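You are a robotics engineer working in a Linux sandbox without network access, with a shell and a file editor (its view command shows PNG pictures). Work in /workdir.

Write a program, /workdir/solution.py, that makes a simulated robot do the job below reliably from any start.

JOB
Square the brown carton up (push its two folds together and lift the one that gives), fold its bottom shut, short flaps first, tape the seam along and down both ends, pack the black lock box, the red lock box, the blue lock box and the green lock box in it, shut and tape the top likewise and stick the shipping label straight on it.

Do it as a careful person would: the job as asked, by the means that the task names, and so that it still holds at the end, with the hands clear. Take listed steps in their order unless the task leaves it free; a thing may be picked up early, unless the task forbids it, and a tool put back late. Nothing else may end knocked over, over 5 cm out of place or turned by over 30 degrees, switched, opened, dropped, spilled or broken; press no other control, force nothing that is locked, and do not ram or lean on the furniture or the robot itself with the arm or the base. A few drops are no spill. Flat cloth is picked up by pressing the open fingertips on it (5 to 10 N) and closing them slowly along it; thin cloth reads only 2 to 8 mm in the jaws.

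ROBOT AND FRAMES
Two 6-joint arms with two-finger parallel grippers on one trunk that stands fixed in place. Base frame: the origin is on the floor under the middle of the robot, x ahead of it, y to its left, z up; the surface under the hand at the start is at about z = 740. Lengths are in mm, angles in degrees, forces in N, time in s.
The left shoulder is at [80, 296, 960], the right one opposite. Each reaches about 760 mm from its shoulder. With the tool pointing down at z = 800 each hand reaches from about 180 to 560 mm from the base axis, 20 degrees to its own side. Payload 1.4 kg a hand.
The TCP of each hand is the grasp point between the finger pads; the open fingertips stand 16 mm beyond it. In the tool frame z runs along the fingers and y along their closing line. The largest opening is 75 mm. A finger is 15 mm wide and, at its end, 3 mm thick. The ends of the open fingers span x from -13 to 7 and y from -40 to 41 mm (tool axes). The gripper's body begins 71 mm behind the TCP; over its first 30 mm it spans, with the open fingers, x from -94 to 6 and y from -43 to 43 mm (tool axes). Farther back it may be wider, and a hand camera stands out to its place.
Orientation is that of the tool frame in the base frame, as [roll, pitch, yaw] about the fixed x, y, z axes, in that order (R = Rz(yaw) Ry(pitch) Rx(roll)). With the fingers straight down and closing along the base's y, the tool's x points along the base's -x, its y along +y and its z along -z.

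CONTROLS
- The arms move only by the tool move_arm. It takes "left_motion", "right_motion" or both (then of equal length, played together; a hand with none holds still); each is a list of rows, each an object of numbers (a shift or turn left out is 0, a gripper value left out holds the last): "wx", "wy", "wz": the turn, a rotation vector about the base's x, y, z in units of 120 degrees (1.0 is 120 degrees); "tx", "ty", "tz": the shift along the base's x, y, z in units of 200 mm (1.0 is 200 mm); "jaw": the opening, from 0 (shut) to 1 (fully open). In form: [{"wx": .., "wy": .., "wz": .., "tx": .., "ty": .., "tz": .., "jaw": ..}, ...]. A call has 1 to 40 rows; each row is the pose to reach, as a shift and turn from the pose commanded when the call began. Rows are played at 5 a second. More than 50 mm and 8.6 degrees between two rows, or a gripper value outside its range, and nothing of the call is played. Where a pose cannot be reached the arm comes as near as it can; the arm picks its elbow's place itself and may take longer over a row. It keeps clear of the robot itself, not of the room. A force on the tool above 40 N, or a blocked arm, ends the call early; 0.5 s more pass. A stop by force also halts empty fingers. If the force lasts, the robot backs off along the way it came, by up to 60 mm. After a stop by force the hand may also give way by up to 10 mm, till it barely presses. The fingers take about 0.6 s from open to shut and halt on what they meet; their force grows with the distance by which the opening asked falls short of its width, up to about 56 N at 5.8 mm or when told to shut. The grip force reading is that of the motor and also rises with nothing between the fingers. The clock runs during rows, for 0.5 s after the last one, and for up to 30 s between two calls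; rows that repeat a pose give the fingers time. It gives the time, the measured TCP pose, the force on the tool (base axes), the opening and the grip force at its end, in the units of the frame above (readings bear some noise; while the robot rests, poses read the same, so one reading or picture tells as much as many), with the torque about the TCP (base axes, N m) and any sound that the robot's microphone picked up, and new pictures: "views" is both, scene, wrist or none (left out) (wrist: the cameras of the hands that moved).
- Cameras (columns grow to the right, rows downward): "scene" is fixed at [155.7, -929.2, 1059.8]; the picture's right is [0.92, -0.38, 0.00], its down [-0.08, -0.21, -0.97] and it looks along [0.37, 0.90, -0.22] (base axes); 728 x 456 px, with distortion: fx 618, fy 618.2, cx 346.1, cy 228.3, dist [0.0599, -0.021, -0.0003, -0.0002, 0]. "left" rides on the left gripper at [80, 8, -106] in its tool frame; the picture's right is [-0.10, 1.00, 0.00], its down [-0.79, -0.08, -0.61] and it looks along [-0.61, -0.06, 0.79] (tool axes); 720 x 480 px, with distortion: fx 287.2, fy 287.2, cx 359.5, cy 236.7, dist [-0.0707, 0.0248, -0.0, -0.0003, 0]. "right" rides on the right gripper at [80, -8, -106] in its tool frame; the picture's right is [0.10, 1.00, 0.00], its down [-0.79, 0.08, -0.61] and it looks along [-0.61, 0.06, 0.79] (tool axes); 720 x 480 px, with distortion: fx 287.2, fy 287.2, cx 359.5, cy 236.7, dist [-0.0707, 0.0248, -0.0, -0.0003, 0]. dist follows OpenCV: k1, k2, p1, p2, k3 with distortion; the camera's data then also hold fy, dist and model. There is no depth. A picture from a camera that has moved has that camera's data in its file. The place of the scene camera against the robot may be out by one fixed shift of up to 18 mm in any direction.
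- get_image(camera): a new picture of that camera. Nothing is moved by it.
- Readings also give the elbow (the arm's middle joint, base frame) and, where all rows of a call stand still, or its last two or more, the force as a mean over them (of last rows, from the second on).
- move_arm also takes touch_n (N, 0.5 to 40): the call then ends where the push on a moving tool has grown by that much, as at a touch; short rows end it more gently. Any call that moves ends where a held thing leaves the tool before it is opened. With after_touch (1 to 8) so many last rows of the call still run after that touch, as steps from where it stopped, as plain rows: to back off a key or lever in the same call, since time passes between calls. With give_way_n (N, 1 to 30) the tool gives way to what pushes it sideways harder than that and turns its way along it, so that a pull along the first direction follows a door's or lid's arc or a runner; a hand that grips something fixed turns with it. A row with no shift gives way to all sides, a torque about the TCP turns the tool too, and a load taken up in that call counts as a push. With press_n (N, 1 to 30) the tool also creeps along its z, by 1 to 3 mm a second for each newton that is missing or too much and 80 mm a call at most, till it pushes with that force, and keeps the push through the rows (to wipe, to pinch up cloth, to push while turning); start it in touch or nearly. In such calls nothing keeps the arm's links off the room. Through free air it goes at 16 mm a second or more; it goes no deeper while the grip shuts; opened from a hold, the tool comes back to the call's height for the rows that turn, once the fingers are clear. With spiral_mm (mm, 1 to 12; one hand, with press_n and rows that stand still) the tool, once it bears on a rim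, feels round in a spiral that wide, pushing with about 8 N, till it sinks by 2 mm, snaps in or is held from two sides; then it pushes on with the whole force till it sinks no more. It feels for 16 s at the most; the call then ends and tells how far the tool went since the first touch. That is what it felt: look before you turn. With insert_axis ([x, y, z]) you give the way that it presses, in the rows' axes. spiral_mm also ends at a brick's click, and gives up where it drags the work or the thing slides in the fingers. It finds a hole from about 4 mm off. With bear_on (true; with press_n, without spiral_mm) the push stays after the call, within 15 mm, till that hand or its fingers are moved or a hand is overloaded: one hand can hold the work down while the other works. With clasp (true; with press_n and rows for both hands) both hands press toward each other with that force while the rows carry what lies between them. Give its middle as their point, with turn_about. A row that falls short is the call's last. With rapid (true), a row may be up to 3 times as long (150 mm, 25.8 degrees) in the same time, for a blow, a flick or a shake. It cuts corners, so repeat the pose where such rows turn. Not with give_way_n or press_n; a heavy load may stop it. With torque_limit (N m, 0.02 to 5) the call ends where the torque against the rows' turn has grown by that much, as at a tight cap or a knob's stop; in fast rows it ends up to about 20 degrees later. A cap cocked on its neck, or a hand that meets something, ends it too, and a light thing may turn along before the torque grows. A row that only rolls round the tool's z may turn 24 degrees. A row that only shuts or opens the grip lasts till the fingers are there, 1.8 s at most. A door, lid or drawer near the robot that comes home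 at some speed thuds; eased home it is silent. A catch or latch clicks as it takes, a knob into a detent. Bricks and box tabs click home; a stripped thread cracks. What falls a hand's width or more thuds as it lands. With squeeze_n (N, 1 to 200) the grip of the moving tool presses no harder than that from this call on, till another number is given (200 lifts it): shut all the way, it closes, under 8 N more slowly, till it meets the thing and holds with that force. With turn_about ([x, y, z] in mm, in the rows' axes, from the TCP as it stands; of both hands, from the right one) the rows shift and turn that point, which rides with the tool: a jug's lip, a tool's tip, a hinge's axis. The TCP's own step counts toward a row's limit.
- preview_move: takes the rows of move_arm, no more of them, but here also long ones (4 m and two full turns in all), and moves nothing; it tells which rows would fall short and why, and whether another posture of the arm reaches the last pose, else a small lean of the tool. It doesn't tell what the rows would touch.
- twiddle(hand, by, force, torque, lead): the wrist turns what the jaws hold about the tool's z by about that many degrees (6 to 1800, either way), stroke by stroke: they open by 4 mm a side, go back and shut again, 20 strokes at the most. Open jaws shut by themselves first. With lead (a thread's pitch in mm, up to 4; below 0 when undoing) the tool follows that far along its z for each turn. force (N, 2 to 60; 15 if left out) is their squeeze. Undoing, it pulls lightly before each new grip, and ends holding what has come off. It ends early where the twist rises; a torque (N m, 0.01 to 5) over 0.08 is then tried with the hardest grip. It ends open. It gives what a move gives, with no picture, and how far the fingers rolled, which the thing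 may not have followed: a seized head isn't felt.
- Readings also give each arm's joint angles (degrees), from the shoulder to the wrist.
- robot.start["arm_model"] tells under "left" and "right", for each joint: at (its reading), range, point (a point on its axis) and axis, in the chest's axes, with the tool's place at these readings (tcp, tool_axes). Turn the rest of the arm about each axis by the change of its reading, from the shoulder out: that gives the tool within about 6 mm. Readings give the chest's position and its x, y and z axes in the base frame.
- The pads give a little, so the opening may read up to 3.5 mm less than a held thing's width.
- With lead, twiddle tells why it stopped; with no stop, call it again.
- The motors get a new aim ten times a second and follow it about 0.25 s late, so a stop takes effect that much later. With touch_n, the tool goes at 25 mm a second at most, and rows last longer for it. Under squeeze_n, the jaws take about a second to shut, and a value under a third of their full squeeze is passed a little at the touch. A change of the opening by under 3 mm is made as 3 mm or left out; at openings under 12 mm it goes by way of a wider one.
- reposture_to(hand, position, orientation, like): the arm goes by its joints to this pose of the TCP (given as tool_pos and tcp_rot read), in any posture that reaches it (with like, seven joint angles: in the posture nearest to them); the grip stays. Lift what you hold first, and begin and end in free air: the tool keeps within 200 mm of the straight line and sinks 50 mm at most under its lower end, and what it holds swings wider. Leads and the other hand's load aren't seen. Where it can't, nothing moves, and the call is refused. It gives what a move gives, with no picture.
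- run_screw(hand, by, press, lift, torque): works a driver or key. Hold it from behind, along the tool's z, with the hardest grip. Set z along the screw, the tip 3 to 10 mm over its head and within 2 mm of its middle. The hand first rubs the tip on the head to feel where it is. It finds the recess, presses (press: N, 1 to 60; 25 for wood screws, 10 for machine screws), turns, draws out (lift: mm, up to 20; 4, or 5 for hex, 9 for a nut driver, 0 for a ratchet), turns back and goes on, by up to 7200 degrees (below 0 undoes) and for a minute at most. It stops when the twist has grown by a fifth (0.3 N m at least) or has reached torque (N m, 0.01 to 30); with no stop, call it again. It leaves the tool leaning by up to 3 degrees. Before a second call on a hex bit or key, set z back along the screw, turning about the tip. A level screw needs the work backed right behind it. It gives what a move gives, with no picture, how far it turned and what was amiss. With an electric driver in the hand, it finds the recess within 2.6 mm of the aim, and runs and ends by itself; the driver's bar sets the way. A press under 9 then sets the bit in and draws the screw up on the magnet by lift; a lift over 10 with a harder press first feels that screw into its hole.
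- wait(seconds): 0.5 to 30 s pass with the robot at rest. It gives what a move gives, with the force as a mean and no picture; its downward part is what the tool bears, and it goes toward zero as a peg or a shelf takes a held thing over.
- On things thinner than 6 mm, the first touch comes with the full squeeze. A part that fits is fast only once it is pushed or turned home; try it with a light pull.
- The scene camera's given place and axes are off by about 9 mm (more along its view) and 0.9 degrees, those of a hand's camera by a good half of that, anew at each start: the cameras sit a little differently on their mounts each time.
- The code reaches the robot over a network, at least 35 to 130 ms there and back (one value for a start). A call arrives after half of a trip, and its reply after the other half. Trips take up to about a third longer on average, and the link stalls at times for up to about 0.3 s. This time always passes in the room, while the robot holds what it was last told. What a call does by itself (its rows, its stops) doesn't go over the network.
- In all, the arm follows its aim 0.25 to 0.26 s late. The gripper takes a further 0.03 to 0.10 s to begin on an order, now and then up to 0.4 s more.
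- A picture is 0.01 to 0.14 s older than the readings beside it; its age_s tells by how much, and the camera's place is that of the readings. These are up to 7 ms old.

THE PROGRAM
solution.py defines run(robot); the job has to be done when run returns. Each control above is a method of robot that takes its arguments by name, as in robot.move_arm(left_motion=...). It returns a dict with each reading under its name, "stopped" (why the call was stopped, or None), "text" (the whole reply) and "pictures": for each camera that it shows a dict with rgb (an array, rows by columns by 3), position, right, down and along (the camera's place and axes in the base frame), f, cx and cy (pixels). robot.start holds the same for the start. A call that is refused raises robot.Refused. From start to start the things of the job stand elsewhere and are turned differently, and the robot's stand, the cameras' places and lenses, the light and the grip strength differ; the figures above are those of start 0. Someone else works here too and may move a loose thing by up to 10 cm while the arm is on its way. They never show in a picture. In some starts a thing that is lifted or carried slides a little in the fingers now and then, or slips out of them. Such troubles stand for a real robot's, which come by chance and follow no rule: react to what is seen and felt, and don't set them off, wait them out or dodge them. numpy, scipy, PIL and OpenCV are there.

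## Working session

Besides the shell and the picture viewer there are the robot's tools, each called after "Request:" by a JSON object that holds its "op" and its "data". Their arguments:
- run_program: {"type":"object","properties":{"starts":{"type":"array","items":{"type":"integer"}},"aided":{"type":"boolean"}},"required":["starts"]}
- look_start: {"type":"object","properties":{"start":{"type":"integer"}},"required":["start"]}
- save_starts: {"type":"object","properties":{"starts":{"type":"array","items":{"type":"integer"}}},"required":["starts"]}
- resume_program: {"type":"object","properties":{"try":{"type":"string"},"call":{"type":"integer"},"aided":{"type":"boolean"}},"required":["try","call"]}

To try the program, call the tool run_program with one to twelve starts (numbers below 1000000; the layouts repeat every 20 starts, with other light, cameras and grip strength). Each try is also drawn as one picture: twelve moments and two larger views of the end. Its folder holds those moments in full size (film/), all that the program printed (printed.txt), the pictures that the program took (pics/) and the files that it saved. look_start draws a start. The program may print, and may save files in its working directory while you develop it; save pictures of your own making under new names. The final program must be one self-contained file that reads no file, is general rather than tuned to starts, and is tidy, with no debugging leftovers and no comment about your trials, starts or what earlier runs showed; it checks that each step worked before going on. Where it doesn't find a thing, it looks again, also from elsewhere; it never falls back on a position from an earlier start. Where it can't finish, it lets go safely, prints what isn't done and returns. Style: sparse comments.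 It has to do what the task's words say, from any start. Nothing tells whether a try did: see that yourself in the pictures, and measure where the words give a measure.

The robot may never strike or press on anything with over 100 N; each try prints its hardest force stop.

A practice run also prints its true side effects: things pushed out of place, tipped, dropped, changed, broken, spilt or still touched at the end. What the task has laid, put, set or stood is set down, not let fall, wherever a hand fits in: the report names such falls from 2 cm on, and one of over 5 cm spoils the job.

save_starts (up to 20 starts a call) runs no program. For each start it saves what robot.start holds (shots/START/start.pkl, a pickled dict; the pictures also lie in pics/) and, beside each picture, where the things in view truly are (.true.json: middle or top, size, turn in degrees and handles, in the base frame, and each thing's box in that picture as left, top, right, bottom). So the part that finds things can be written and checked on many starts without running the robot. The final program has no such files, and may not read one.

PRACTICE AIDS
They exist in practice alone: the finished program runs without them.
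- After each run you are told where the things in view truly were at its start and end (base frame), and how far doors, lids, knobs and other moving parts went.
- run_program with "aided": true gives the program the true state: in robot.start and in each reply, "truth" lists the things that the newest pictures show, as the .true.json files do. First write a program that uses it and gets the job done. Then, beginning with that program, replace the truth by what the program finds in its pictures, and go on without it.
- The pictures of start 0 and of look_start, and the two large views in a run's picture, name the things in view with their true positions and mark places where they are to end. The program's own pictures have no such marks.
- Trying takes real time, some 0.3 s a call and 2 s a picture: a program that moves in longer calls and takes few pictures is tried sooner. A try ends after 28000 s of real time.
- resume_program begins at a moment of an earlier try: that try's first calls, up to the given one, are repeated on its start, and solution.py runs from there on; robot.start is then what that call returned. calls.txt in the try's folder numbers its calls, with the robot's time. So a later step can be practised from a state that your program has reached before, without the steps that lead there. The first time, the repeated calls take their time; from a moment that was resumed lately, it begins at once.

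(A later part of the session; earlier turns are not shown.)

Request:
{"op": "run_program", "data": {"starts": [312,311,305], "aided": true}}

```text
start 312: the program ran to its end; ended at 1192 s after 520 calls; force stops 0; side effects: none; picture: runs/095_start312/film.png
truly, at the start (base frame, mm): brown carton middle [413.0, -37.0, 742.0], turned -66.0 degrees; black lock box middle [361.0, 239.0, 758.0], turned 33.0 degrees; brown carton inside top [377.0, -53.0, 818.0], turned -66.0 degrees; red lock box middle [391.0, 420.0, 758.0], turned 7.0 degrees; blue lock box middle [494.0, 169.0, 758.0], turned 152.0 degrees; green lock box middle [568.0, 338.0, 758.0], turned -69.0 degrees; shipping label middle [673.0, 209.0, 815.0], turned -86.0 degrees; brown carton left bottom flap middle [326.0, -37.0, 748.0], turned to 0.0 degrees (shut 90.0, open 0.0); brown carton front bottom flap middle [336.0, -70.0, 742.0], turned to 0.0 degrees (shut 90.0, open 0.0); brown carton left wall middle [399.0, -5.0, 748.0], turned to 2.0 degrees (shut 90.0, open 0.0); brown carton back bottom flap middle [396.0, -208.0, 751.0], turned to 0.0 degrees (shut 90.0, open 0.0); brown carton left top flap middle [472.0, 27.0, 748.0], turned to 0.0 degrees (shut 90.0, open 0.0); brown carton front top flap middle [490.0, -3.0, 742.0], turned to 0.0 degrees (shut 90.0, open 0.0); brown carton back wall middle [473.0, -174.0, 751.0], turned to 178.0 degrees (shut 90.0, open 0.0); brown carton right bottom flap middle [414.0, -238.0, 744.0], turned to -0.0 degrees (shut 90.0, open 0.0); brown carton right wall middle [487.0, -206.0, 744.0], turned to 2.0 degrees (shut 90.0, open 0.0)
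truly, at the end (base frame, mm): brown carton middle [478.0, -92.0, 787.0], turned -50.0 degrees; shipping label middle [403.0, -169.0, 835.0], turned -140.0 degrees; brown carton back top flap middle [390.0, -166.0, 833.0], turned to 90.2 degrees (shut 90.0, open 0.0); brown carton back wall middle [361.0, -191.0, 787.0], turned to 90.2 degrees (shut 90.0, open 0.0); brown carton right top flap middle [467.0, -198.0, 829.0], turned to 89.9 degrees (shut 90.0, open 0.0); brown carton left top flap middle [372.0, -85.0, 829.0], turned to 89.9 degrees (shut 90.0, open 0.0); brown carton back bottom flap middle [390.0, -166.0, 742.0], turned to 90.0 degrees (shut 90.0, open 0.0); brown carton right wall middle [491.0, -227.0, 787.0], turned to 89.8 degrees (shut 90.0, open 0.0); brown carton front top flap middle [449.0, -116.0, 833.0], turned to 90.2 degrees (shut 90.0, open 0.0); brown carton left wall middle [348.0, -55.0, 787.0], turned to 89.8 degrees (shut 90.0, open 0.0); blue tape gun middle [491.0, -414.0, 769.0], turned -9.0 degrees
truly, parts that move: brown carton left bottom flap turns from 90 (shut) to 0 (open) degrees: 0 at the start, 0 to 119.9 on the way, 89.7 at the end; brown carton front bottom flap turns from 90 (shut) to 0 (open) degrees: 0 at the start, -1.7 to 90.3 on the way, 90 at the end; brown carton left wall turns from 90 (shut) to 0 (open) degrees: 2 at the start, 2 to 91.2 on the way, 89.8 at the end; brown carton back bottom flap turns from 90 (shut) to 0 (open) degrees: 0 at the start, -15.3 to 90.3 on the way, 90 at the end; brown carton left top flap turns from 90 (shut) to 0 (open) degrees: 0 at the start, 0 to 119.1 on the way, 89.9 at the end; brown carton front top flap turns from 90 (shut) to 0 (open) degrees: 0 at the start, -16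 to 90.3 on the way, 90.2 at the end; brown carton back wall turns from 90 (shut) to 0 (open) degrees: 178 at the start, 45.3 to 178 on the way, 90.2 at the end; brown carton right bottom flap turns from 90 (shut) to 0 (open) degrees: -0 at the start, -0 to 121.1 on the way, 89.7 at the end

start 311: the program ran to its end; ended at 1154 s after 491 calls; force stops 0; side effects: none; picture: runs/095_start311/film.png
truly, at the start (base frame, mm): brown carton middle [377.0, -212.0, 742.0], turned -144.0 degrees; black lock box middle [431.0, 20.0, 758.0], turned 5.0 degrees; brown carton inside top [354.0, -181.0, 818.0], turned -144.0 degrees; red lock box middle [532.0, 108.0, 758.0], turned -102.0 degrees; blue lock box middle [521.0, -86.0, 758.0], turned -52.0 degrees; green lock box middle [702.0, 43.0, 758.0], turned 33.0 degrees; shipping label middle [709.0, -85.0, 815.0], turned -144.0 degrees; brown carton back wall middle [256.0, -301.0, 751.0], turned to 178.0 degrees (shut 90.0, open 0.0); brown carton left wall middle [405.0, -192.0, 748.0], turned to 2.0 degrees (shut 90.0, open 0.0); brown carton back bottom flap middle [207.0, -234.0, 751.0], turned to 0.0 degrees (shut 90.0, open 0.0); brown carton front bottom flap middle [327.0, -145.0, 742.0], turned to 0.0 degrees (shut 90.0, open 0.0); brown carton left bottom flap middle [358.0, -127.0, 748.0], turned to 0.0 degrees (shut 90.0, open 0.0); brown carton back top flap middle [306.0, -369.0, 751.0], turned to 0.0 degrees (shut 90.0, open 0.0); brown carton front top flap middle [427.0, -280.0, 742.0], turned to 0.0 degrees (shut 90.0, open 0.0); brown carton left top flap middle [453.0, -256.0, 748.0], turned to 0.0 degrees (shut 90.0, open 0.0); carton leaflet middle [544.0, -434.0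, 873.0], turned -153.0 degrees
truly, at the end (base frame, mm): brown carton middle [465.0, -73.0, 787.0], turned -51.0 degrees; shipping label middle [386.0, -143.0, 835.0], turned -141.0 degrees; brown carton back top flap middle [376.0, -147.0, 833.0], turned to 90.2 degrees (shut 90.0, open 0.0); brown carton back wall middle [347.0, -171.0, 787.0], turned to 90.4 degrees (shut 90.0, open 0.0); brown carton right top flap middle [453.0, -179.0, 829.0], turned to 89.9 degrees (shut 90.0, open 0.0); blue tape gun middle [125.0, -537.0, 769.0], turned -16.0 degrees; brown carton left top flap middle [360.0, -65.0, 829.0], turned to 89.9 degrees (shut 90.0, open 0.0); brown carton right wall middle [477.0, -209.0, 787.0], turned to 89.6 degrees (shut 90.0, open 0.0); brown carton back bottom flap middle [376.0, -147.0, 742.0], turned to 90.0 degrees (shut 90.0, open 0.0); brown carton front top flap middle [436.0, -98.0, 833.0], turned to 90.2 degrees (shut 90.0, open 0.0); carton leaflet middle [544.0, -434.0, 873.0], turned -153.0 degrees; brown carton left wall middle [335.0, -36.0, 787.0], turned to 89.6 degrees (shut 90.0, open 0.0)
truly, parts that move: brown carton back wall turns from 90 (shut) to 0 (open) degrees: 178 at the start, 45 to 178 on the way, 90.4 at the end; brown carton left wall turns from 90 (shut) to 0 (open) degrees: 2 at the start, 2 to 135 on the way, 89.6 at the end; brown carton back bottom flap turns from 90 (shut) to 0 (open) degrees: 0 at the start, -11.6 to 90.3 on the way, 90 at the end; brown carton front bottom flap turns from 90 (shut) to 0 (open) degrees: 0 at the start, -0.1 to 90.3 on the way, 90 at the end; brown carton left bottom flap turns from 90 (shut) to 0 (open) degrees: 0 at the start, 0 to 123.7 on the way, 89.7 at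 the end; brown carton back top flap turns from 90 (shut) to 0 (open) degrees: 0 at the start, -1.1 to 90.3 on the way, 90.2 at the end; brown carton front top flap turns from 90 (shut) to 0 (open) degrees: 0 at the start, -15.1 to 90.3 on the way, 90.2 at the end; brown carton left top flap turns from 90 (shut) to 0 (open) degrees: 0 at the start, 0 to 119.7 on the way, 89.9 at the end

start 305: the program ran to its end; ended at 1120 s after 508 calls; force stops 0; side effects: none; picture: runs/095_start305/film.png
truly, at the start (base frame, mm): brown carton middle [379.0, -85.0, 742.0], turned -77.0 degrees; black lock box middle [487.0, 115.0, 758.0], turned 34.0 degrees; brown carton inside top [341.0, -94.0, 818.0], turned -77.0 degrees; red lock box middle [404.0, 296.0, 758.0], turned -128.0 degrees; blue lock box middle [698.0, 78.0, 758.0], turned -35.0 degrees; green lock box middle [550.0, 336.0, 758.0], turned -113.0 degrees; shipping label middle [682.0, 259.0, 815.0], turned -101.0 degrees; brown carton left bottom flap middle [294.0, -69.0, 748.0], turned to 0.0 degrees (shut 90.0, open 0.0); brown carton front bottom flap middle [297.0, -104.0, 742.0], turned to 0.0 degrees (shut 90.0, open 0.0); brown carton left wall middle [371.0, -51.0, 748.0], turned to 2.0 degrees (shut 90.0, open 0.0); brown carton left top flap middle [449.0, -33.0, 748.0], turned to 0.0 degrees (shut 90.0, open 0.0); brown carton front top flap middle [461.0, -67.0, 742.0], turned to 0.0 degrees (shut 90.0, open 0.0); brown carton back bottom flap middle [331.0, -250.0, 751.0], turned to 0.0 degrees (shut 90.0, open 0.0); brown carton back wall middle [412.0, -231.0, 751.0], turned to 178.0 degrees (shut 90.0, open 0.0); brown carton right bottom flap middle [342.0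, -283.0, 744.0], turned to -0.0 degrees (shut 90.0, open 0.0); brown carton right wall middle [420.0, -266.0, 744.0], turned to 2.0 degrees (shut 90.0, open 0.0)
truly, at the end (base frame, mm): brown carton middle [488.0, -97.0, 787.0], turned -51.0 degrees; shipping label middle [403.0, -167.0, 835.0], turned -141.0 degrees; brown carton back top flap middle [398.0, -169.0, 833.0], turned to 90.2 degrees (shut 90.0, open 0.0); brown carton back wall middle [368.0, -193.0, 787.0], turned to 90.1 degrees (shut 90.0, open 0.0); brown carton right top flap middle [474.0, -202.0, 829.0], turned to 89.9 degrees (shut 90.0, open 0.0); brown carton left top flap middle [382.0, -87.0, 829.0], turned to 89.9 degrees (shut 90.0, open 0.0); brown carton back bottom flap middle [398.0, -169.0, 742.0], turned to 90.0 degrees (shut 90.0, open 0.0); brown carton front top flap middle [458.0, -121.0, 833.0], turned to 90.2 degrees (shut 90.0, open 0.0); brown carton right wall middle [498.0, -232.0, 787.0], turned to 89.9 degrees (shut 90.0, open 0.0); brown carton left wall middle [358.0, -58.0, 787.0], turned to 89.9 degrees (shut 90.0, open 0.0); blue tape gun middle [577.0, -464.0, 769.0], turned 22.0 degrees
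truly, parts that move: brown carton left bottom flap turns from 90 (shut) to 0 (open) degrees: 0 at the start, 0 to 119.2 on the way, 89.7 at the end; brown carton front bottom flap turns from 90 (shut) to 0 (open) degrees: 0 at the start, -3.3 to 90.3 on the way, 90 at the end; brown carton left wall turns from 90 (shut) to 0 (open) degrees: 2 at the start, 2 to 91.9 on the way, 89.9 at the end; brown carton left top flap turns from 90 (shut) to 0 (open) degrees: 0 at the start, 0 to 120 on the way, 89.9 at the end; brown carton front top flap turns from 90 (shut) to 0 (open) degrees: 0 at the start, -13.6 to 90.3 on the way, 90.2 at the end; brown carton back bottom flap turns from 90 (shut) to 0 (open) degrees: 0 at the start, -15.5 to 90.3 on the way, 90 at the end; brown carton back wall turns from 90 (shut) to 0 (open) degrees: 178 at the start, 45 to 178 on the way, 90.1 at the end; brown carton right bottom flap turns from 90 (shut) to 0 (open) degrees: -0 at the start, -0 to 123.3 on the way, 89.7 at the end
```

```bash
cd /workdir; ls dev/*.py | tr '\n' ' '; echo; cat dev/final.sh; cat dev/build.sh; wc -l solution.py
```

```text
dev/boxes.py dev/bx.py dev/camerr.py dev/chk.py dev/chk2.py dev/core.py dev/core_old.py dev/dry.py dev/e1.py dev/e10.py dev/e11.py dev/e12.py dev/e13.py dev/e14.py dev/e15.py dev/e16.py dev/e17.py dev/e18.py dev/e19.py dev/e2.py dev/e20.py dev/e21.py dev/e22.py dev/e23.py dev/e24.py dev/e25.py dev/e26.py dev/e27.py dev/e28.py dev/e29.py dev/e3.py dev/e30.py dev/e31.py dev/e32.py dev/e33.py dev/e4.py dev/e40.py dev/e41.py dev/e42.py dev/e43.py dev/e44.py dev/e45.py dev/e46.py dev/e5.py dev/e50.py dev/e51.py dev/e52.py dev/e53.py dev/e54.py dev/e55.py dev/e56.py dev/e57.py dev/e6.py dev/e7.py dev/e8.py dev/e9.py dev/e_cal.py dev/ed.py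 dev/find.py dev/fit1.py dev/fold.py dev/fold_old.py dev/fr.py dev/gun.py dev/job.py dev/job_clasp_old.py dev/kin0.py dev/kp.py dev/label.py dev/lag.py dev/lay.py dev/lg.py dev/lib.py dev/main.py dev/mont.py dev/motion.py dev/motion_old.py dev/ov.py dev/p1.py dev/pack.py dev/pick_cal.py dev/pv.py dev/pv2.py dev/pv3.py dev/r1.py dev/r2.py dev/r3.py dev/r4.py dev/r5.py dev/r6.py dev/r7.py dev/rig.py dev/rig0.py dev/scan.py dev/sfm.py dev/sight.py dev/snd.py dev/space.py dev/t_carry.py dev/t_edge.py dev/t_flip.py dev/t_ik.py dev/t_land.py dev/t_slide.py dev/t_sp.py dev/t_sp2.py dev/t_sv.py dev/t_ud.py dev/trk.py dev/vision.py 
#!/bin/bash
cd /workdir/dev
{ cat <<'H'
"""Squares up a flat carton, folds and tapes its bottom, packs four lock boxes, shuts and tapes the top and labels it."""
H
cat core.py vision.py sight.py space.py motion.py find.py boxes.py job.py gun.py fold.py pack.py label.py main.py | grep -v '# dev$'
cat <<'T'


def run(robot):
    Packer(robot).work_through()
T
} > ../solution.py
python3 -m py_compile ../solution.py && wc ../solution.py
#!/bin/bash
cd /workdir/dev; cat core.py vision.py sight.py space.py motion.py find.py boxes.py job.py gun.py fold.py pack.py label.py main.py rig.py "$@" > ../solution.py; python3 -m py_compile ../solution.py
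2992 solution.py
```

```bash
cd /workdir; cat runs/094_start312/printed.txt; echo ----; cat runs/094_start311/printed.txt; echo ---; cat runs/094_start305/printed.txt
```

```text
Trouble with squaring the carton up: the blue box cannot be found
Trouble with squaring the carton up: the blue box cannot be found
Trouble with squaring the carton up: the blue box cannot be found
Trouble with squaring the carton up: the blue box cannot be found
Trouble with squaring the carton up: the blue box cannot be found
Not done: squaring the carton up, standing it on end, folding and taping the bottom, turning it over, packing the boxes, folding and taping the top, labelling, putting the tape gun back, clearing the hands
----
Trouble with packing the boxes: the black box cannot be packed
Trouble with packing the boxes: the black box cannot be packed
Trouble with packing the boxes: the black box cannot be packed
Trouble with packing the boxes: the carton has left the fingertips
Trouble with packing the boxes: the black box cannot be packed
Not done: packing the boxes, folding and taping the top, labelling, putting the tape gun back, clearing the hands
---
Trouble with packing the boxes: stopped in row 6 (left hand): the held thing left the tool; the commanded pose is now the measured one
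Trouble with packing the boxes: the carton has left the fingertips
```

```bash
cd /workdir; cat dev/core.py dev/space.py dev/motion.py
```

```text
from contextlib import contextmanager, suppress
from functools import cached_property, partial

import numpy as np
import cv2
from scipy.optimize import least_squares
from scipy.spatial.transform import Rotation

HANDS = ('left', 'right')
X, Y, Z = np.eye(3)
norm = np.linalg.norm


def unit(v):
    return np.asarray(v, float) / norm(v, axis=-1, keepdims=True)


def turn(axis, deg=None):
    v = np.asarray(axis, float) if deg is None else unit(axis) * np.asarray(deg, float)[..., None]
    return Rotation.from_rotvec(v.reshape(-1, 3), degrees=True).as_matrix().reshape(v.shape + (3,))


def rotvec(R):
    return Rotation.from_matrix(R.reshape(-1, 3, 3)).as_rotvec(degrees=True).reshape(R.shape[:-1])


def pose(p=(0, 0, 0), R=np.eye(3)):
    p = np.asarray(p, float)
    T = np.zeros(np.broadcast_shapes(p.shape[:-1], R.shape[:-2]) + (4, 4))
    T[..., :3, :3], T[..., :3, 3], T[..., 3, 3] = R, p, 1
    return T


def inv(T):
    R = T[..., :3, :3].swapaxes(-1, -2)
    return pose(-(R @ T[..., :3, 3:])[..., 0], R)


def apply(T, pts):
    pts = np.asarray(pts, float)
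    if T.ndim == 2:
        return pts @ T[:3, :3].T + T[:3, 3]
    return (T[..., :3, :3] @ pts[..., None])[..., 0] + T[..., :3, 3]


def shifted(T, d):
    return pose(T[..., :3, 3] + d, T[..., :3, :3])


def blend(A, B, a):
    a = np.asarray(a, float)[..., None]
    return pose(A[:3, 3] * (1 - a) + B[:3, 3] * a, turn(a * rotvec(B[:3, :3] @ A[:3, :3].T)) @ A[:3, :3])


def apart(A, B):
    cos = ((A[..., :3, :3] * B[..., :3, :3]).sum((-1, -2)) - 1) / 2
    return norm(A[..., :3, 3] - B[..., :3, 3], axis=-1), np.degrees(np.arccos(np.clip(cos, -1, 1)))


def near(A, B, mm, degrees):
    return np.less(apart(A, B), (mm, degrees)).all()


def axes(z, x=None, y=None):
    z = unit(z)
    if x is not None:
        y = np.cross(z, x)
    x = unit(np.cross(y, z))
    return np.c_[x, np.cross(z, x), z]


def heading(deg):
    return np.array([np.cos(np.radians(deg)), np.sin(np.radians(deg)), 0.])


def bearing(v):
    return np.degrees(np.arctan2(v[1], v[0]))


def wrap(deg, period=360.):
    return (deg + period / 2) % period - period / 2


def combinations(*values):
    return [a.ravel() for a in np.meshgrid(*values, indexing='ij')]


DOWN = axes(-Z, x=-X)
LOW = np.array([-148., -88, 2, -88, 2, -118])
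HIGH = np.array([173., 118, 175, 88, 178, 118])
SIDE = {'left': 1., 'right': -1.}
WRIST_TO_TCP = np.array([44., 0., 166.3])


def hinge(p, k, deg):
    T = np.zeros(np.shape(deg) + (4, 4))
    i, j = (k + 1) % 3, (k + 2) % 3
    T[..., i, i] = T[..., j, j] = np.cos(np.radians(deg))
    T[..., j, i] = np.sin(np.radians(deg))
    T[..., i, j] = -T[..., j, i]
    T[..., k, k], T[..., :3, 3], T[..., 3, 3] = 1, p, 1
    return T


FLANGE = pose(R=turn(Y, 90)) @ pose(WRIST_TO_TCP)


def chain(hand, q):
    """The frames of an arm's six links and of its tool."""
    s, q = SIDE[hand], np.moveaxis(q, -1, 0)
    out = [hinge([60, 300 * s, 960], 2, -s * q[0])]
    for joint in (([20, 0, 0], 1, q[1]), ([0, 0, 264], 1, q[2] - 90), ([245, 0, 60], 1, q[3]),
                  ([74, 0, 0], 2, s * (q[4] - 90)), ([0, 0, 0], 0, -s * q[5])):
        out.append(out[-1] @ hinge(*joint))
    return out + [out[-1] @ FLANGE]


def fk(hand, q):
    return chain(hand, q)[-1]


def ik(hand, T):
    """Joint angles for a tool pose, and by how much (mm) the arm could still stretch."""
    s = SIDE[hand]
    x, y, z = np.moveaxis(apply(T, -WRIST_TO_TCP) - [60, 300 * s, 960], -1, 0)
    yaw = np.arctan2(y, x)
    L = hinge(0, 2, -np.degrees(yaw)) @ T
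    side = np.arcsin(np.clip(L[..., 1, 2], -1, 1))
    pitch = np.arctan2(-L[..., 2, 2], L[..., 0, 2])
    roll = np.arctan2(L[..., 1, 0], L[..., 1, 1])
    r, z = np.hypot(x, y) - 20 - 74 * np.cos(pitch), z + 74 * np.sin(pitch)
    d, fore = np.hypot(r, z), np.hypot(245, 60)
    spare = 264 + fore - d
    d = np.clip(d, 20, 264 + fore)
    q1 = np.arctan2(r, z) - np.arccos(np.clip((264 ** 2 + d * d - fore ** 2) / (528 * d), -1, 1))
    q2 = np.arccos(np.clip((d * d - 264 ** 2 - fore ** 2) / (528 * fore), -1, 1)) + np.arctan2(60, 245)
    q = np.degrees(np.stack([-s * yaw, q1, q2, wrap(pitch - q1 - q2 + np.pi / 2, 2 * np.pi), np.pi / 2 + s * side, -s * roll], -1))
    return q, spare


LINK_MASSES = ((1, [0, 0, 132], 1.47), (2, [122, 0, 50], .98), (3, [50, 0, 20], .47), (4, [20, 0, 0], .4),
               (5, [90, 0, 0], .5), (6, [80, 0, -106], .08))


def joint_axes(hand, frames):
    s = SIDE[hand]
    local = (-s * Z, Y, Y, Y, s * Z, -s * X)
    return np.stack([T[..., :3, :3] @ a for T, a in zip(frames, local)], -2), np.stack([T[..., :3, 3] for T in frames[:6]], -2)


def weight_torques(hand, q, load=None):
    frames = chain(hand, q)
    A, O = joint_axes(hand, frames)
    tau = 0
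    for link, centre, mass in LINK_MASSES + ((load,) if load else ()):
        r = apply(frames[link], centre)[..., None, :] - O
        tau = tau + 9.81e-3 * mass * (A[..., 1] * r[..., 0] - A[..., 0] * r[..., 1]) * (np.arange(6) <= link)
    return tau


class ArmModel:
    """Maps motor readings to true poses: joint offsets (6), camera mount (6), joint give per N m (6), base (6)."""
    MEAN = np.array([0.] * 12 + [0, .05, .05, .5, .9, 1.] + [0, -.9, 0, 0, 0, 0])
    SPREAD = np.array([3, 2, 2, 4, 3, 6] + [.5] * 3 + [3.5] * 3 + [1e-3, .04, .08, .3, .4, .3] + [.5, .5, 1e-3] + [30.] * 3)

    def __init__(self, hand):
        self.hand = hand
        self.par = self.MEAN.copy()
        self.load = None

    def base(self):
        foot = pose([60, 300 * SIDE[self.hand], 960])
        return foot @ pose(self.par[21:], turn(self.par[18:21])) @ inv(foot)

    def error(self, q):
        return self.par[:6] + self.par[12:18] * weight_torques(self.hand, q, self.load)

    def placed(self, q):
        return self.base() @ fk(self.hand, q + self.error(q))

    def true(self, read):
        return self.placed(ik(self.hand, read)[0])

    def joints(self, true):
        q = ik(self.hand, inv(self.base()) @ true)[0]
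        return q - self.error(q - self.par[:6])

    def room(self, true):
        """Degrees left to the nearest joint limit; negative where the pose is out of reach."""
        q, spare = ik(self.hand, inv(self.base()) @ true)
        q = q - self.par[:6]
        return np.min([(q - LOW).min(-1), (HIGH - q).min(-1), np.where(spare < 0, spare - 8, 99), q[..., 2] - 22], 0)

    def camera(self, read, told):
        mount = inv(read) @ told
        return self.true(read) @ mount @ pose(self.par[9:12], turn(self.par[6:9]))


def finger_balls(width):
    rows = ((14, 2, 4.5, -4), (7, 2.5, 4, -11), (0, 3, 3.5, -17), (-10, 4.5, 2, -26), (-21, 6, .5, -35), (-39, 10, -3, -58), (-56, 12, -5, -88))
    return np.array([[x, s * (width / 2 + r), z, r] for z, r, a, b in rows for x in np.linspace(a, b, int((a - b) / (r + 9)) + 2) for s in (1, -1)])


def hand_balls(hand, width):
    """Spheres (x, y, z, radius) that cover the gripper and its camera, in the tool frame."""
    rail = [[x, y, -76, 11] for x in np.linspace(-84, -4, 5) for y in (-33, -11, 11, 33)]
    motor = [[-44, 0, z, 30] for z in (-112, -138, -166)] + [[-84, 0, -96, 14]]
    camera = [[x, 4 * SIDE[hand], -118, 7] for x in range(-5, 66, 10)] + [[88, 8 * SIDE[hand], -116, 21]]
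    return np.r_[finger_balls(width), rail, motor, camera]


LINK_BALLS = ((1, [[0, 0, z, 42] for z in (70, 135, 200, 264)]), (2, [[x, 0, 63, 41] for x in (50, 100, 150, 200, 240)]),
              (3, [[0, 0, 0, 42], [30, 0, 35, 39], [58, 0, 63, 39], [74, 0, 35, 30], [74, 0, 75, 30]]))


def balls(hand, T, on_tool):
    frames = chain(hand, ik(hand, T)[0])[:6] + [T]
    parts = [(frames[link][..., None, :, :], np.array(b, float)) for link, b in LINK_BALLS + ((6, on_tool),)]
    return np.concatenate([apply(F, b[:, :3]) for F, b in parts], -2), np.concatenate([b[:, 3] for F, b in parts])


def guarded(P, r):
    """The robot's own guard takes the links to be thicker than they are."""
    return P, r + 18 * (np.arange(len(r)) < 14)


def block(T, lo, hi):
    lo, hi = np.array(lo, float), np.array(hi, float)
    return T @ pose((lo + hi) / 2), (hi - lo) / 2


def block_gap(P, r, frame, half):
    d = np.abs(apply(inv(frame), P)) - half
    return (norm(np.maximum(d, 0), axis=-1) + np.minimum(d.max(-1), 0) - r).min(-1)


def ball_gap(P, r, Q, s):
    d = (P * P).sum(-1)[..., None] + (Q * Q).sum(-1)[..., None, :] - 2 * P @ Q.swapaxes(-1, -2)
    return (np.sqrt(np.maximum(d, 0)) - r[:, None] - s).min((-1, -2))


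FURNITURE = {'table': block(pose(), [-500, -1500, 0], [1500, 1500, TABLE]),
             'platform': block(pose(), [-200, -420, 0], [163, 420, 912]),
             'trunk': block(pose(), [-200, -200, 900], [30, 200, 1500]),
             'left foot': block(pose([60, 300, 900]), [-55, -55, 0], [55, 55, 100]),
             'right foot': block(pose([60, -300, 900]), [-55, -55, 0], [55, 55, 100])}


STIFFNESS = np.array([80., 80, 80, 10, 10, 10])
STICTION = np.array([.25, .7, .6, .65, .6, .45])
TIP = np.array([-1.5, 0, 16.5])
NOTHING = np.zeros((0, 4))


class Failed(Exception):
    pass


class Stopped(Failed):
    pass


def facing(yaw=0, tilt=0, side=0, roll=0):
    """Tool axes: fingers down, tilted forward, swung to the left, rolled, and all that turned about the vertical."""
    return turn(Z, yaw) @ turn(X, side) @ turn(-Y, tilt) @ DOWN @ turn(Z, roll)


def tip_at(p, R, point=TIP):
    return pose(p, R) @ pose(-np.asarray(point, float))


RESTS = {h: pose([60, 300 * s, 0], turn(Z, s * np.arange(0, 81, 10))) @ pose([180, 30 * s, 990], facing(0, 15)) for h, s in SIDE.items()}


class Arm(ArmModel):
    """An arm's wanted joints, with the leads that make up for joint friction and for the force to be exerted."""

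    def __init__(self, hand, read):
        super().__init__(hand)
        self.read = self.aim = read
        self.q = ik(hand, read)[0]
        self.lead, self.push, self.point = np.zeros(6), np.zeros(3), TIP
        self.width, self.jaw, self.held = 75., 75., NOTHING

    @property
    def now(self):
        q = ik(self.hand, self.read)[0]
        return self.placed(q - self.par[12:18] * (self.lever(q) @ self.push))

    @property
    def goal(self):
        return self.placed(self.q)

    @property
    def tip(self):
        return apply(self.now, self.point)

    @property
    def lag(self):
        return apply(self.goal, self.point) - self.tip

    @property
    def gripping(self):
        return self.jaw == 0 and self.width > .8

    @property
    def idle(self):
        return self.load is None and not self.push.any() and not self.gripping

    def balls(self, T, width=None):
        return balls(self.hand, T, np.r_[hand_balls(self.hand, self.width if width is None else width), self.held])

    def hold(self, grip, balls, middle=(0, 0, 0), mass=0):
        """Takes on a thing, given by its spheres and its weight in its own frame, in which the tool is at grip."""
        self.load = (6, apply(inv(grip), middle), mass)
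        self.held = np.c_[apply(inv(grip), balls[:, :3]), balls[:, 3]]

    @contextmanager
    def supposing(self, **values):
        before = {name: getattr(self, name) for name in values}
        self.__dict__.update(values)
        try:
            yield
        finally:
            self.__dict__.update(before)

    def drop(self):
        self.held, self.load, self.point = NOTHING, None, TIP

    def lever(self, q):
        frames = chain(self.hand, q)
        A, O = joint_axes(self.hand, frames)
        return np.cross(A, apply(frames[6], self.point)[..., None, :] - O) / 1000

    def borne(self, q):
        return weight_torques(self.hand, q) - weight_torques(self.hand, q, self.load) if self.load else 0

    def step(self, q, push):
        """The next aim. The push is eased where the robot would take the arm to be blocked, or to meet its platform."""
        self.lead, self.q = np.clip(self.lead + 2 * (q - self.q), -.8 * STICTION, .8 * STICTION), q
        for share in np.linspace(1, .6, 9) if push.any() else [0]:
            self.push = share * push
            aim = fk(self.hand, np.clip(q + self.lead + self.ahead(q), LOW, HIGH))
            if not share or np.degrees(np.abs(self.lever(q) @ self.push / STIFFNESS)).max() < 21.5 and self.off_platform(aim) > 3:
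                break
        return aim

    def off_platform(self, T):
        P, r = balls(self.hand, T, hand_balls(self.hand, self.width))
        return block_gap(P[..., 4:, :], r[4:], *FURNITURE['platform'])

    def ahead(self, q):
        torque = self.lever(q) @ self.push
        return np.degrees((torque + self.borne(q)) / STIFFNESS) + self.par[12:18] * torque

    def exerted(self):
        """The force on the surroundings, from how far the joints trail their aim."""
        q = ik(self.hand, self.read)[0]
        torque = STIFFNESS * np.radians(ik(self.hand, self.aim)[0] - q - self.lead) - self.borne(q)
        w = 1 / (STIFFNESS * np.radians(STICTION))
        return np.linalg.lstsq(self.lever(q) * w[:, None], torque * w, rcond=None)[0]

    def within_reach(self, T):
        room = self.room(T)
        if room.min() < 0:
            raise Failed(f'the {self.hand} hand cannot reach {T[room.argmin(), :3, 3].round()}')
        return self.joints(T)


class Body:
    """Both arms, moved in the true base frame."""

    def __init__(self, robot):
        self.robot, self.reply = robot, robot.start
        self.arms = {h: Arm(h, self.reading(h)) for h in HANDS}
        self.left, self.right = self.arms['left'], self.arms['right']
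        self.blocks, self.carrying, self.doubt = dict(FURNITURE), None, 0

    def reading(self, h):
        return pose(self.reply[h + '_tool_pos'], Rotation.from_euler('xyz', self.reply[h + '_tcp_rot'], degrees=True).as_matrix())

    def take(self, reply):
        self.reply = reply
        for h, arm in self.arms.items():
            arm.read, arm.width = self.reading(h), reply[h + '_gripper_width']

    def view(self, h):
        arm = self.arms[h]
        view = View(self.reply['pictures'][h], h, arm.read, arm.width)
        view.T = arm.camera(view.read, view.told)
        return view

    def other(self, h):
        return self.right if h == 'left' else self.left

    def arm_gap(self, left, right, widths=(None, None)):
        """Room between the arms, both as they truly stand and as the robot's own guard reckons."""
        true, aimed = [], []
        for arm, T, width in zip((self.left, self.right), (left, right), widths):
            q = arm.joints(T)
            true += arm.balls(T, width)
            with arm.supposing(held=NOTHING):
                aimed += guarded(*arm.balls(fk(arm.hand, q + arm.ahead(q)), width))
        return np.minimum(ball_gap(*true), ball_gap(*aimed) - 10)

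    def gaps(self, h, T, skip=(), width=None, alone=False):
        """Room between an arm and each thing, itself and, last, the other arm."""
        P, r = self.arms[h].balls(T, width)
        gaps = [block_gap(P[..., 4:, :], r[4:], *b) for name, b in self.blocks.items() if not name.startswith(skip)]
        gaps.append(ball_gap(P[..., :4, :], r[:4], P[..., 9:, :], r[9:]) + 10)
        if not alone:
            gaps.append(ball_gap(*guarded(P, r), *guarded(*self.other(h).balls(self.other(h).goal))) - 15)
        return np.array(gaps)

    def clearance(self, *args):
        return self.gaps(*args).min(0)

    def play(self, paths, jaw=None, push=None, hold=0, views=None, **options):
        n = max(len(p) for p in paths.values())
        options = {'squeeze_n': 200, **options} if jaw else options
        aims = {}
        for h, path in paths.items():
            arm = self.arms[h]
            arm.jaw = (jaw or {}).get(h, arm.jaw)
            before, after = arm.push, np.asarray((push or {}).get(h, arm.push), float)
            aims[h] = [arm.step(path[min(i, len(path) - 1)], before + (after - before) * min(1, (i + 1) / n)) for i in range(n + hold)]
        rows, last = [], {h: self.arms[h].aim for h in paths}
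        for i in range(n + hold):
            parts = int(max(max(np.array(apart(last[h], aims[h][i])) / [49, 8.4]) for h in paths)) + 1
            rows += [{h: blend(last[h], aims[h][i], (k + 1) / parts) for h in paths} for k in range(parts)]
            last = rows[-1]
        for k in range(0, len(rows), 40):
            args = dict(options, views=views) if views and k + 40 >= len(rows) else dict(options)
            for h in paths:
                arm, args[h + '_motion'] = self.arms[h], []
                A = arm.aim
                for row in rows[k:k + 40]:
                    arm.aim = T = row[h]
                    v = np.r_[rotvec(T[:3, :3] @ A[:3, :3].T) / 120, (T[:3, 3] - A[:3, 3]) / 200]
                    args[h + '_motion'].append(dict(zip(('wx', 'wy', 'wz', 'tx', 'ty', 'tz'), map(float, v))))
                    if h in (jaw or {}):
                        args[h + '_motion'][-1]['jaw'] = float(np.clip(jaw[h] / 75, 0, 1))
            self.take(self.robot.move_arm(**args))
            if self.reply['stopped'] or any('out of reach' in key for key in self.reply):
                reason = self.reply['stopped']
                for h in HANDS if reason else paths:
                    self.aim_anew(h)
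                raise Stopped(reason or 'an arm fell short of its aim')

    def aim_anew(self, h):
        """After a stop the robot's own aim is not known; it is set to where the hand is."""
        arm = self.arms[h]
        arm.aim, arm.q, arm.lead = arm.read, ik(h, arm.read)[0], np.zeros(6)
        aim = arm.step(arm.q, 0 * Z)
        with suppress(self.robot.Refused):
            self.take(self.robot.reposture_to(hand=h, position=aim[:3, 3].tolist(), like=list(self.reply[h + '_joint angles']),
                                              orientation=Rotation.from_matrix(aim[:3, :3]).as_euler('xyz', degrees=True).tolist()))
            arm.aim = aim

    def go(self, left=None, right=None, speed=150., spin=38., rows=1, **options):
        """Straight moves through the given poses; two hands keep step with each other."""
        given = {h: np.reshape(g, (-1, 4, 4)) for h, g in zip(HANDS, (left, right)) if g is not None}
        goals = {h: np.concatenate([[self.arms[h].goal], g]) for h, g in zip(given, np.broadcast_arrays(*given.values()))}
        steps = [apart(g[:-1], g[1:]) for g in goals.values()]
        times = np.r_[0, np.cumsum(np.max([np.maximum(d / speed, a / spin) for d, a in steps], 0) + 1e-4)]
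        at = np.interp(np.linspace(0, times[-1], max(int(5 * times[-1]) + 1, rows) + 1)[1:], times, np.arange(len(times)))
        index = np.minimum(at.astype(int), len(times) - 2)
        return self.play({h: self.arms[h].within_reach(np.array([blend(g[i], g[i + 1], a - i) for i, a in zip(index, at)]))
                          for h, g in goals.items()}, **options)

    def stay(self, *hands, **options):
        return self.play({h: [self.arms[h].q] for h in hands}, **options)

    def release(self, h, width):
        """Lets the surface take the weight over, then opens."""
        self.arms[h].drop()
        self.carrying = None
        with suppress(Stopped):
            self.stay(h, hold=1)
        self.stay(h, jaw={h: width}, hold=2)

    def above(self, h, height):
        """The hand's pose raised, and leant as far as its reach demands."""
        arm = self.arms[h]
        out = np.cross(unit((arm.goal[:3, 3] - [60, 300 * SIDE[h], 0]) * [1, 1, 0]), Z)
        T = pose(arm.goal[:3, 3] + height * Z, turn(out, np.arange(0, 31, 3)) @ arm.goal[:3, :3])
        return T[np.argmax(np.minimum(arm.room(T), 3))]

    def between(self, h, a, b, speed=230., spin=40.):
        T = fk(h, np.linspace(a, b, 11))
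        d, turned = apart(T[:-1], T[1:])
        return np.linspace(a, b, int(50 * max(d.max() / speed, turned.max() / spin)) + 2)[1:]

    def route(self, h, goal, skip=(), width=None):
        print('   TIGHT', h, self.count, ([n for n in self.blocks if not n.startswith(skip)] + ['self', 'other'])[self.gaps(h, goal, skip, width).argmin()], self.clearance(h, goal, skip, width).round()) if self.clearance(h, goal, skip, width) < -3 else 0  # dev
        ends = [(goal if hand == h else self.arms[hand].goal)[None] for hand in HANDS]
        free = self.clearance(h, goal, skip, width, True) > -14 and self.arm_gap(*ends)[0] > -8
        for margin, rise in ((25, 70), (18, 70), (12, 100), (18, 500), (5, 150), (5, 500), (0, 500)) if free else ():
            path = self.search(h, goal, skip, width, margin, rise)
            if path is not None:
                return path
        raise Failed(f'no free way for the {h} hand to {goal[:3, 3].round()}')

    def search(self, h, goal, skip, width, margin, rise):
        """The shortest free way in joint space over at most two out of many random stops, which are not much higher than its ends."""
        arm, rng = self.arms[h], np.random.default_rng([margin, rise, self.doubt])
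        ends = np.array([arm.goal, goal])
        a, b = arm.q, arm.within_reach(ends[1:])[0]
        tight = self.gaps(h, ends, skip, width)[:, None] - 3

        def clear(q):
            T = arm.placed(q)
            need = (tight + margin / 80 * norm(T[:, None, :3, 3] - ends[:, :3, 3], axis=-1)).min(2)
            return (self.gaps(h, T, skip, width) - np.minimum(need, margin)).min(0)

        if clear(self.between(h, a, b, 80, 20)).min() >= 0:
            return self.between(h, a, b)

        def passable(A, B):
            A, B = np.broadcast_arrays(A, B)
            ok = np.ones(len(A), bool)
            for t in (8, 1, 15, 4, 12, 2, 6, 10, 14, 3, 5, 7, 9, 11, 13):
                if ok.any():
                    ok[ok] = clear(A[ok] + (B - A)[ok] * t / 16) >= 0
            return ok

        T = blend(*ends, np.clip(rng.uniform(-.6, 1.6, 240), 0, 1))
        shift = rng.uniform(0, 160, (240, 1)) * Z - rng.uniform(0, 70, (240, 1)) * T[:, :3, 2] + rng.normal(0, 1, (240, 3)) * rng.uniform(20, 70, (240, 1))
        T = pose(T[:, :3, 3] + shift, turn(rng.normal(0, 8, (240, 3))) @ T[:, :3, :3])
        loose = a + (b - a) * rng.random((120, 1)) + rng.normal(0, 1, (120, 6)) * rng.uniform(5, 35, (120, 1))
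        stops = np.r_[arm.joints(T[arm.room(T) > 0]), loose[((loose > LOW + 5) & (loose < HIGH - 8)).all(1) & (loose[:, 2] > 25)]]
        stops = stops[(clear(stops) > 0) & (arm.placed(stops)[:, 2, 3] < ends[:, 2, 3].max(initial=1000) + rise)]
        A, B = np.r_[[a], stops[passable(a, stops)]], np.r_[[b], stops[passable(b, stops)]]
        far = lambda d: norm(d * [2, 2, 1.5, 1, 1, .7], axis=-1)
        order = np.argsort((far(A - a)[:, None] + far(A[:, None] - B) + far(B - b)).ravel())
        for part in (order[:80], order[80:1600:12], rng.permutation(order)[:200]):
            i, j = np.divmod(part, len(B))
            ok = passable(A[i], B[j])
            for p, q in zip(A[i[ok]], B[j[ok]]):
                legs = [leg for leg in ((a, p), (p, q), (q, b)) if far(leg[0] - leg[1]) > 0]
                if all(clear(self.between(h, *leg, 80, 20)).min() >= -2 for leg in legs):
                    return np.concatenate([self.between(h, *leg) for leg in legs])
        return None

    def free_route(self, h, goal, skip, width):
        """A route, for which the other arm steps aside if it is idle and in the way."""
        arm, other = self.arms[h], self.other(h)
        if other.idle:
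            if self.gaps(h, goal, skip, width)[-1] > 8:
                with suppress(Failed):
                    return self.route(h, goal, skip, width)
            with arm.supposing(q=arm.joints(goal)):
                aside = self.resting_pose(other.hand)
            print('   aside', other.hand, self.count, aside[:3, 3])  # dev
            self.play({other.hand: self.route(other.hand, aside)})
        return self.route(h, goal, skip, width)

    def travel(self, left=None, right=None, skip=(), **options):
        """Free moves round all known things; both hands at once where their ways stay apart."""
        goals = {h: g for h, g in zip(HANDS, (left, right)) if g is not None}
        widths = {h: max(self.arms[h].width, options.get('jaw', {}).get(h, 0)) for h in goals}
        if len(goals) == 1:
            (h, goal), = goals.items()
            return self.play({h: self.free_route(h, goal, skip, widths[h])}, **options)
        first = max(HANDS, key=lambda h: self.clearance(h, goals[h], skip))
        second, arm = self.other(first).hand, self.arms[first]
        paths = {first: self.route(first, goals[first], skip, widths[first])}
        with arm.supposing(q=paths[first][-1]):
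            paths[second] = self.route(second, goals[second], skip, widths[second])
        for delay in range(0, len(paths[first]) + 4, 4):
            both = {first: paths[first], second: np.r_[np.tile(self.arms[second].q, (delay, 1)), paths[second]]}
            rows = np.arange(max(map(len, both.values())))
            gap = self.arm_gap(*[self.arms[h].placed(both[h][np.minimum(rows, len(both[h]) - 1)]) for h in HANDS])
            if gap.min() >= min(25, gap[0], gap[-1]) - 2:
                break
        return self.play(both, **options)

    def resting_pose(self, h):
        return RESTS[h][np.argmax(np.minimum(self.clearance(h, RESTS[h]), 35))]

    def aside(self, h):
        """A resting pose that leaves the other arm much room."""
        return RESTS[h][np.flatnonzero(self.clearance(h, RESTS[h][:4], (), None, True) > 15).max(initial=0)]

    def park(self, *hands):
        goals = {h: self.resting_pose(h) for h in hands if apart(self.arms[h].goal, RESTS[h])[0].min() > 5}
        if goals:
            self.travel(**goals)

    def ranked(self, h, T, skip=(), width=None, bonus=0., alone=True, most=15, count=200):
        """The tool paths T[i] that are within reach and free, best first, with their scores. After trouble the choice is varied."""
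        room = np.minimum(self.arms[h].room(T).min(1), 15)
        bonus = bonus - np.random.default_rng(self.doubt).uniform(0, 3 * self.doubt, len(T))
        steady = np.abs(np.diff(ik(h, T)[0], axis=1)).max((1, 2), initial=0) < 45
        order = np.argsort(-room - bonus)
        order = order[((room > 2) & steady)[order]]
        found = []
        for k in range(0, min(len(order), 1600), 40):
            i = order[k:k + 40]
            gap = self.clearance(h, T[i], skip, width, alone).min(1)
            found += [(min(r, g / most * 15) + b, j) for j, r, g, b in zip(i, room[i], gap, bonus[i]) if g > 0]
            if len(found) >= count:
                break
        return sorted(found, reverse=True)

    def pair(self, paths, ranks, widths=(0, 0)):
        """Of two hands' ranked paths, the best two that keep apart."""
        pairs = sorted(((a + b, i, j) for a, i in ranks['left'] for b, j in ranks['right']), reverse=True)
        pairs = np.array(pairs[:60] + pairs[60::max(len(pairs) // 240, 1)]).reshape(-1, 3)
        best = (-999, None, None)
        for k in range(0, len(pairs), 20):
            score, i, j = pairs[k:k + 20].T
            i, j = i.astype(int), j.astype(int)
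            gap = self.arm_gap(paths['left'][i], paths['right'][j], widths).min(1)
            score = np.where(gap > 4, score + np.minimum(gap, 20), -999)
            best = max(best, (score.max(), i[score.argmax()], j[score.argmax()]), key=lambda b: b[0])
        return best
```

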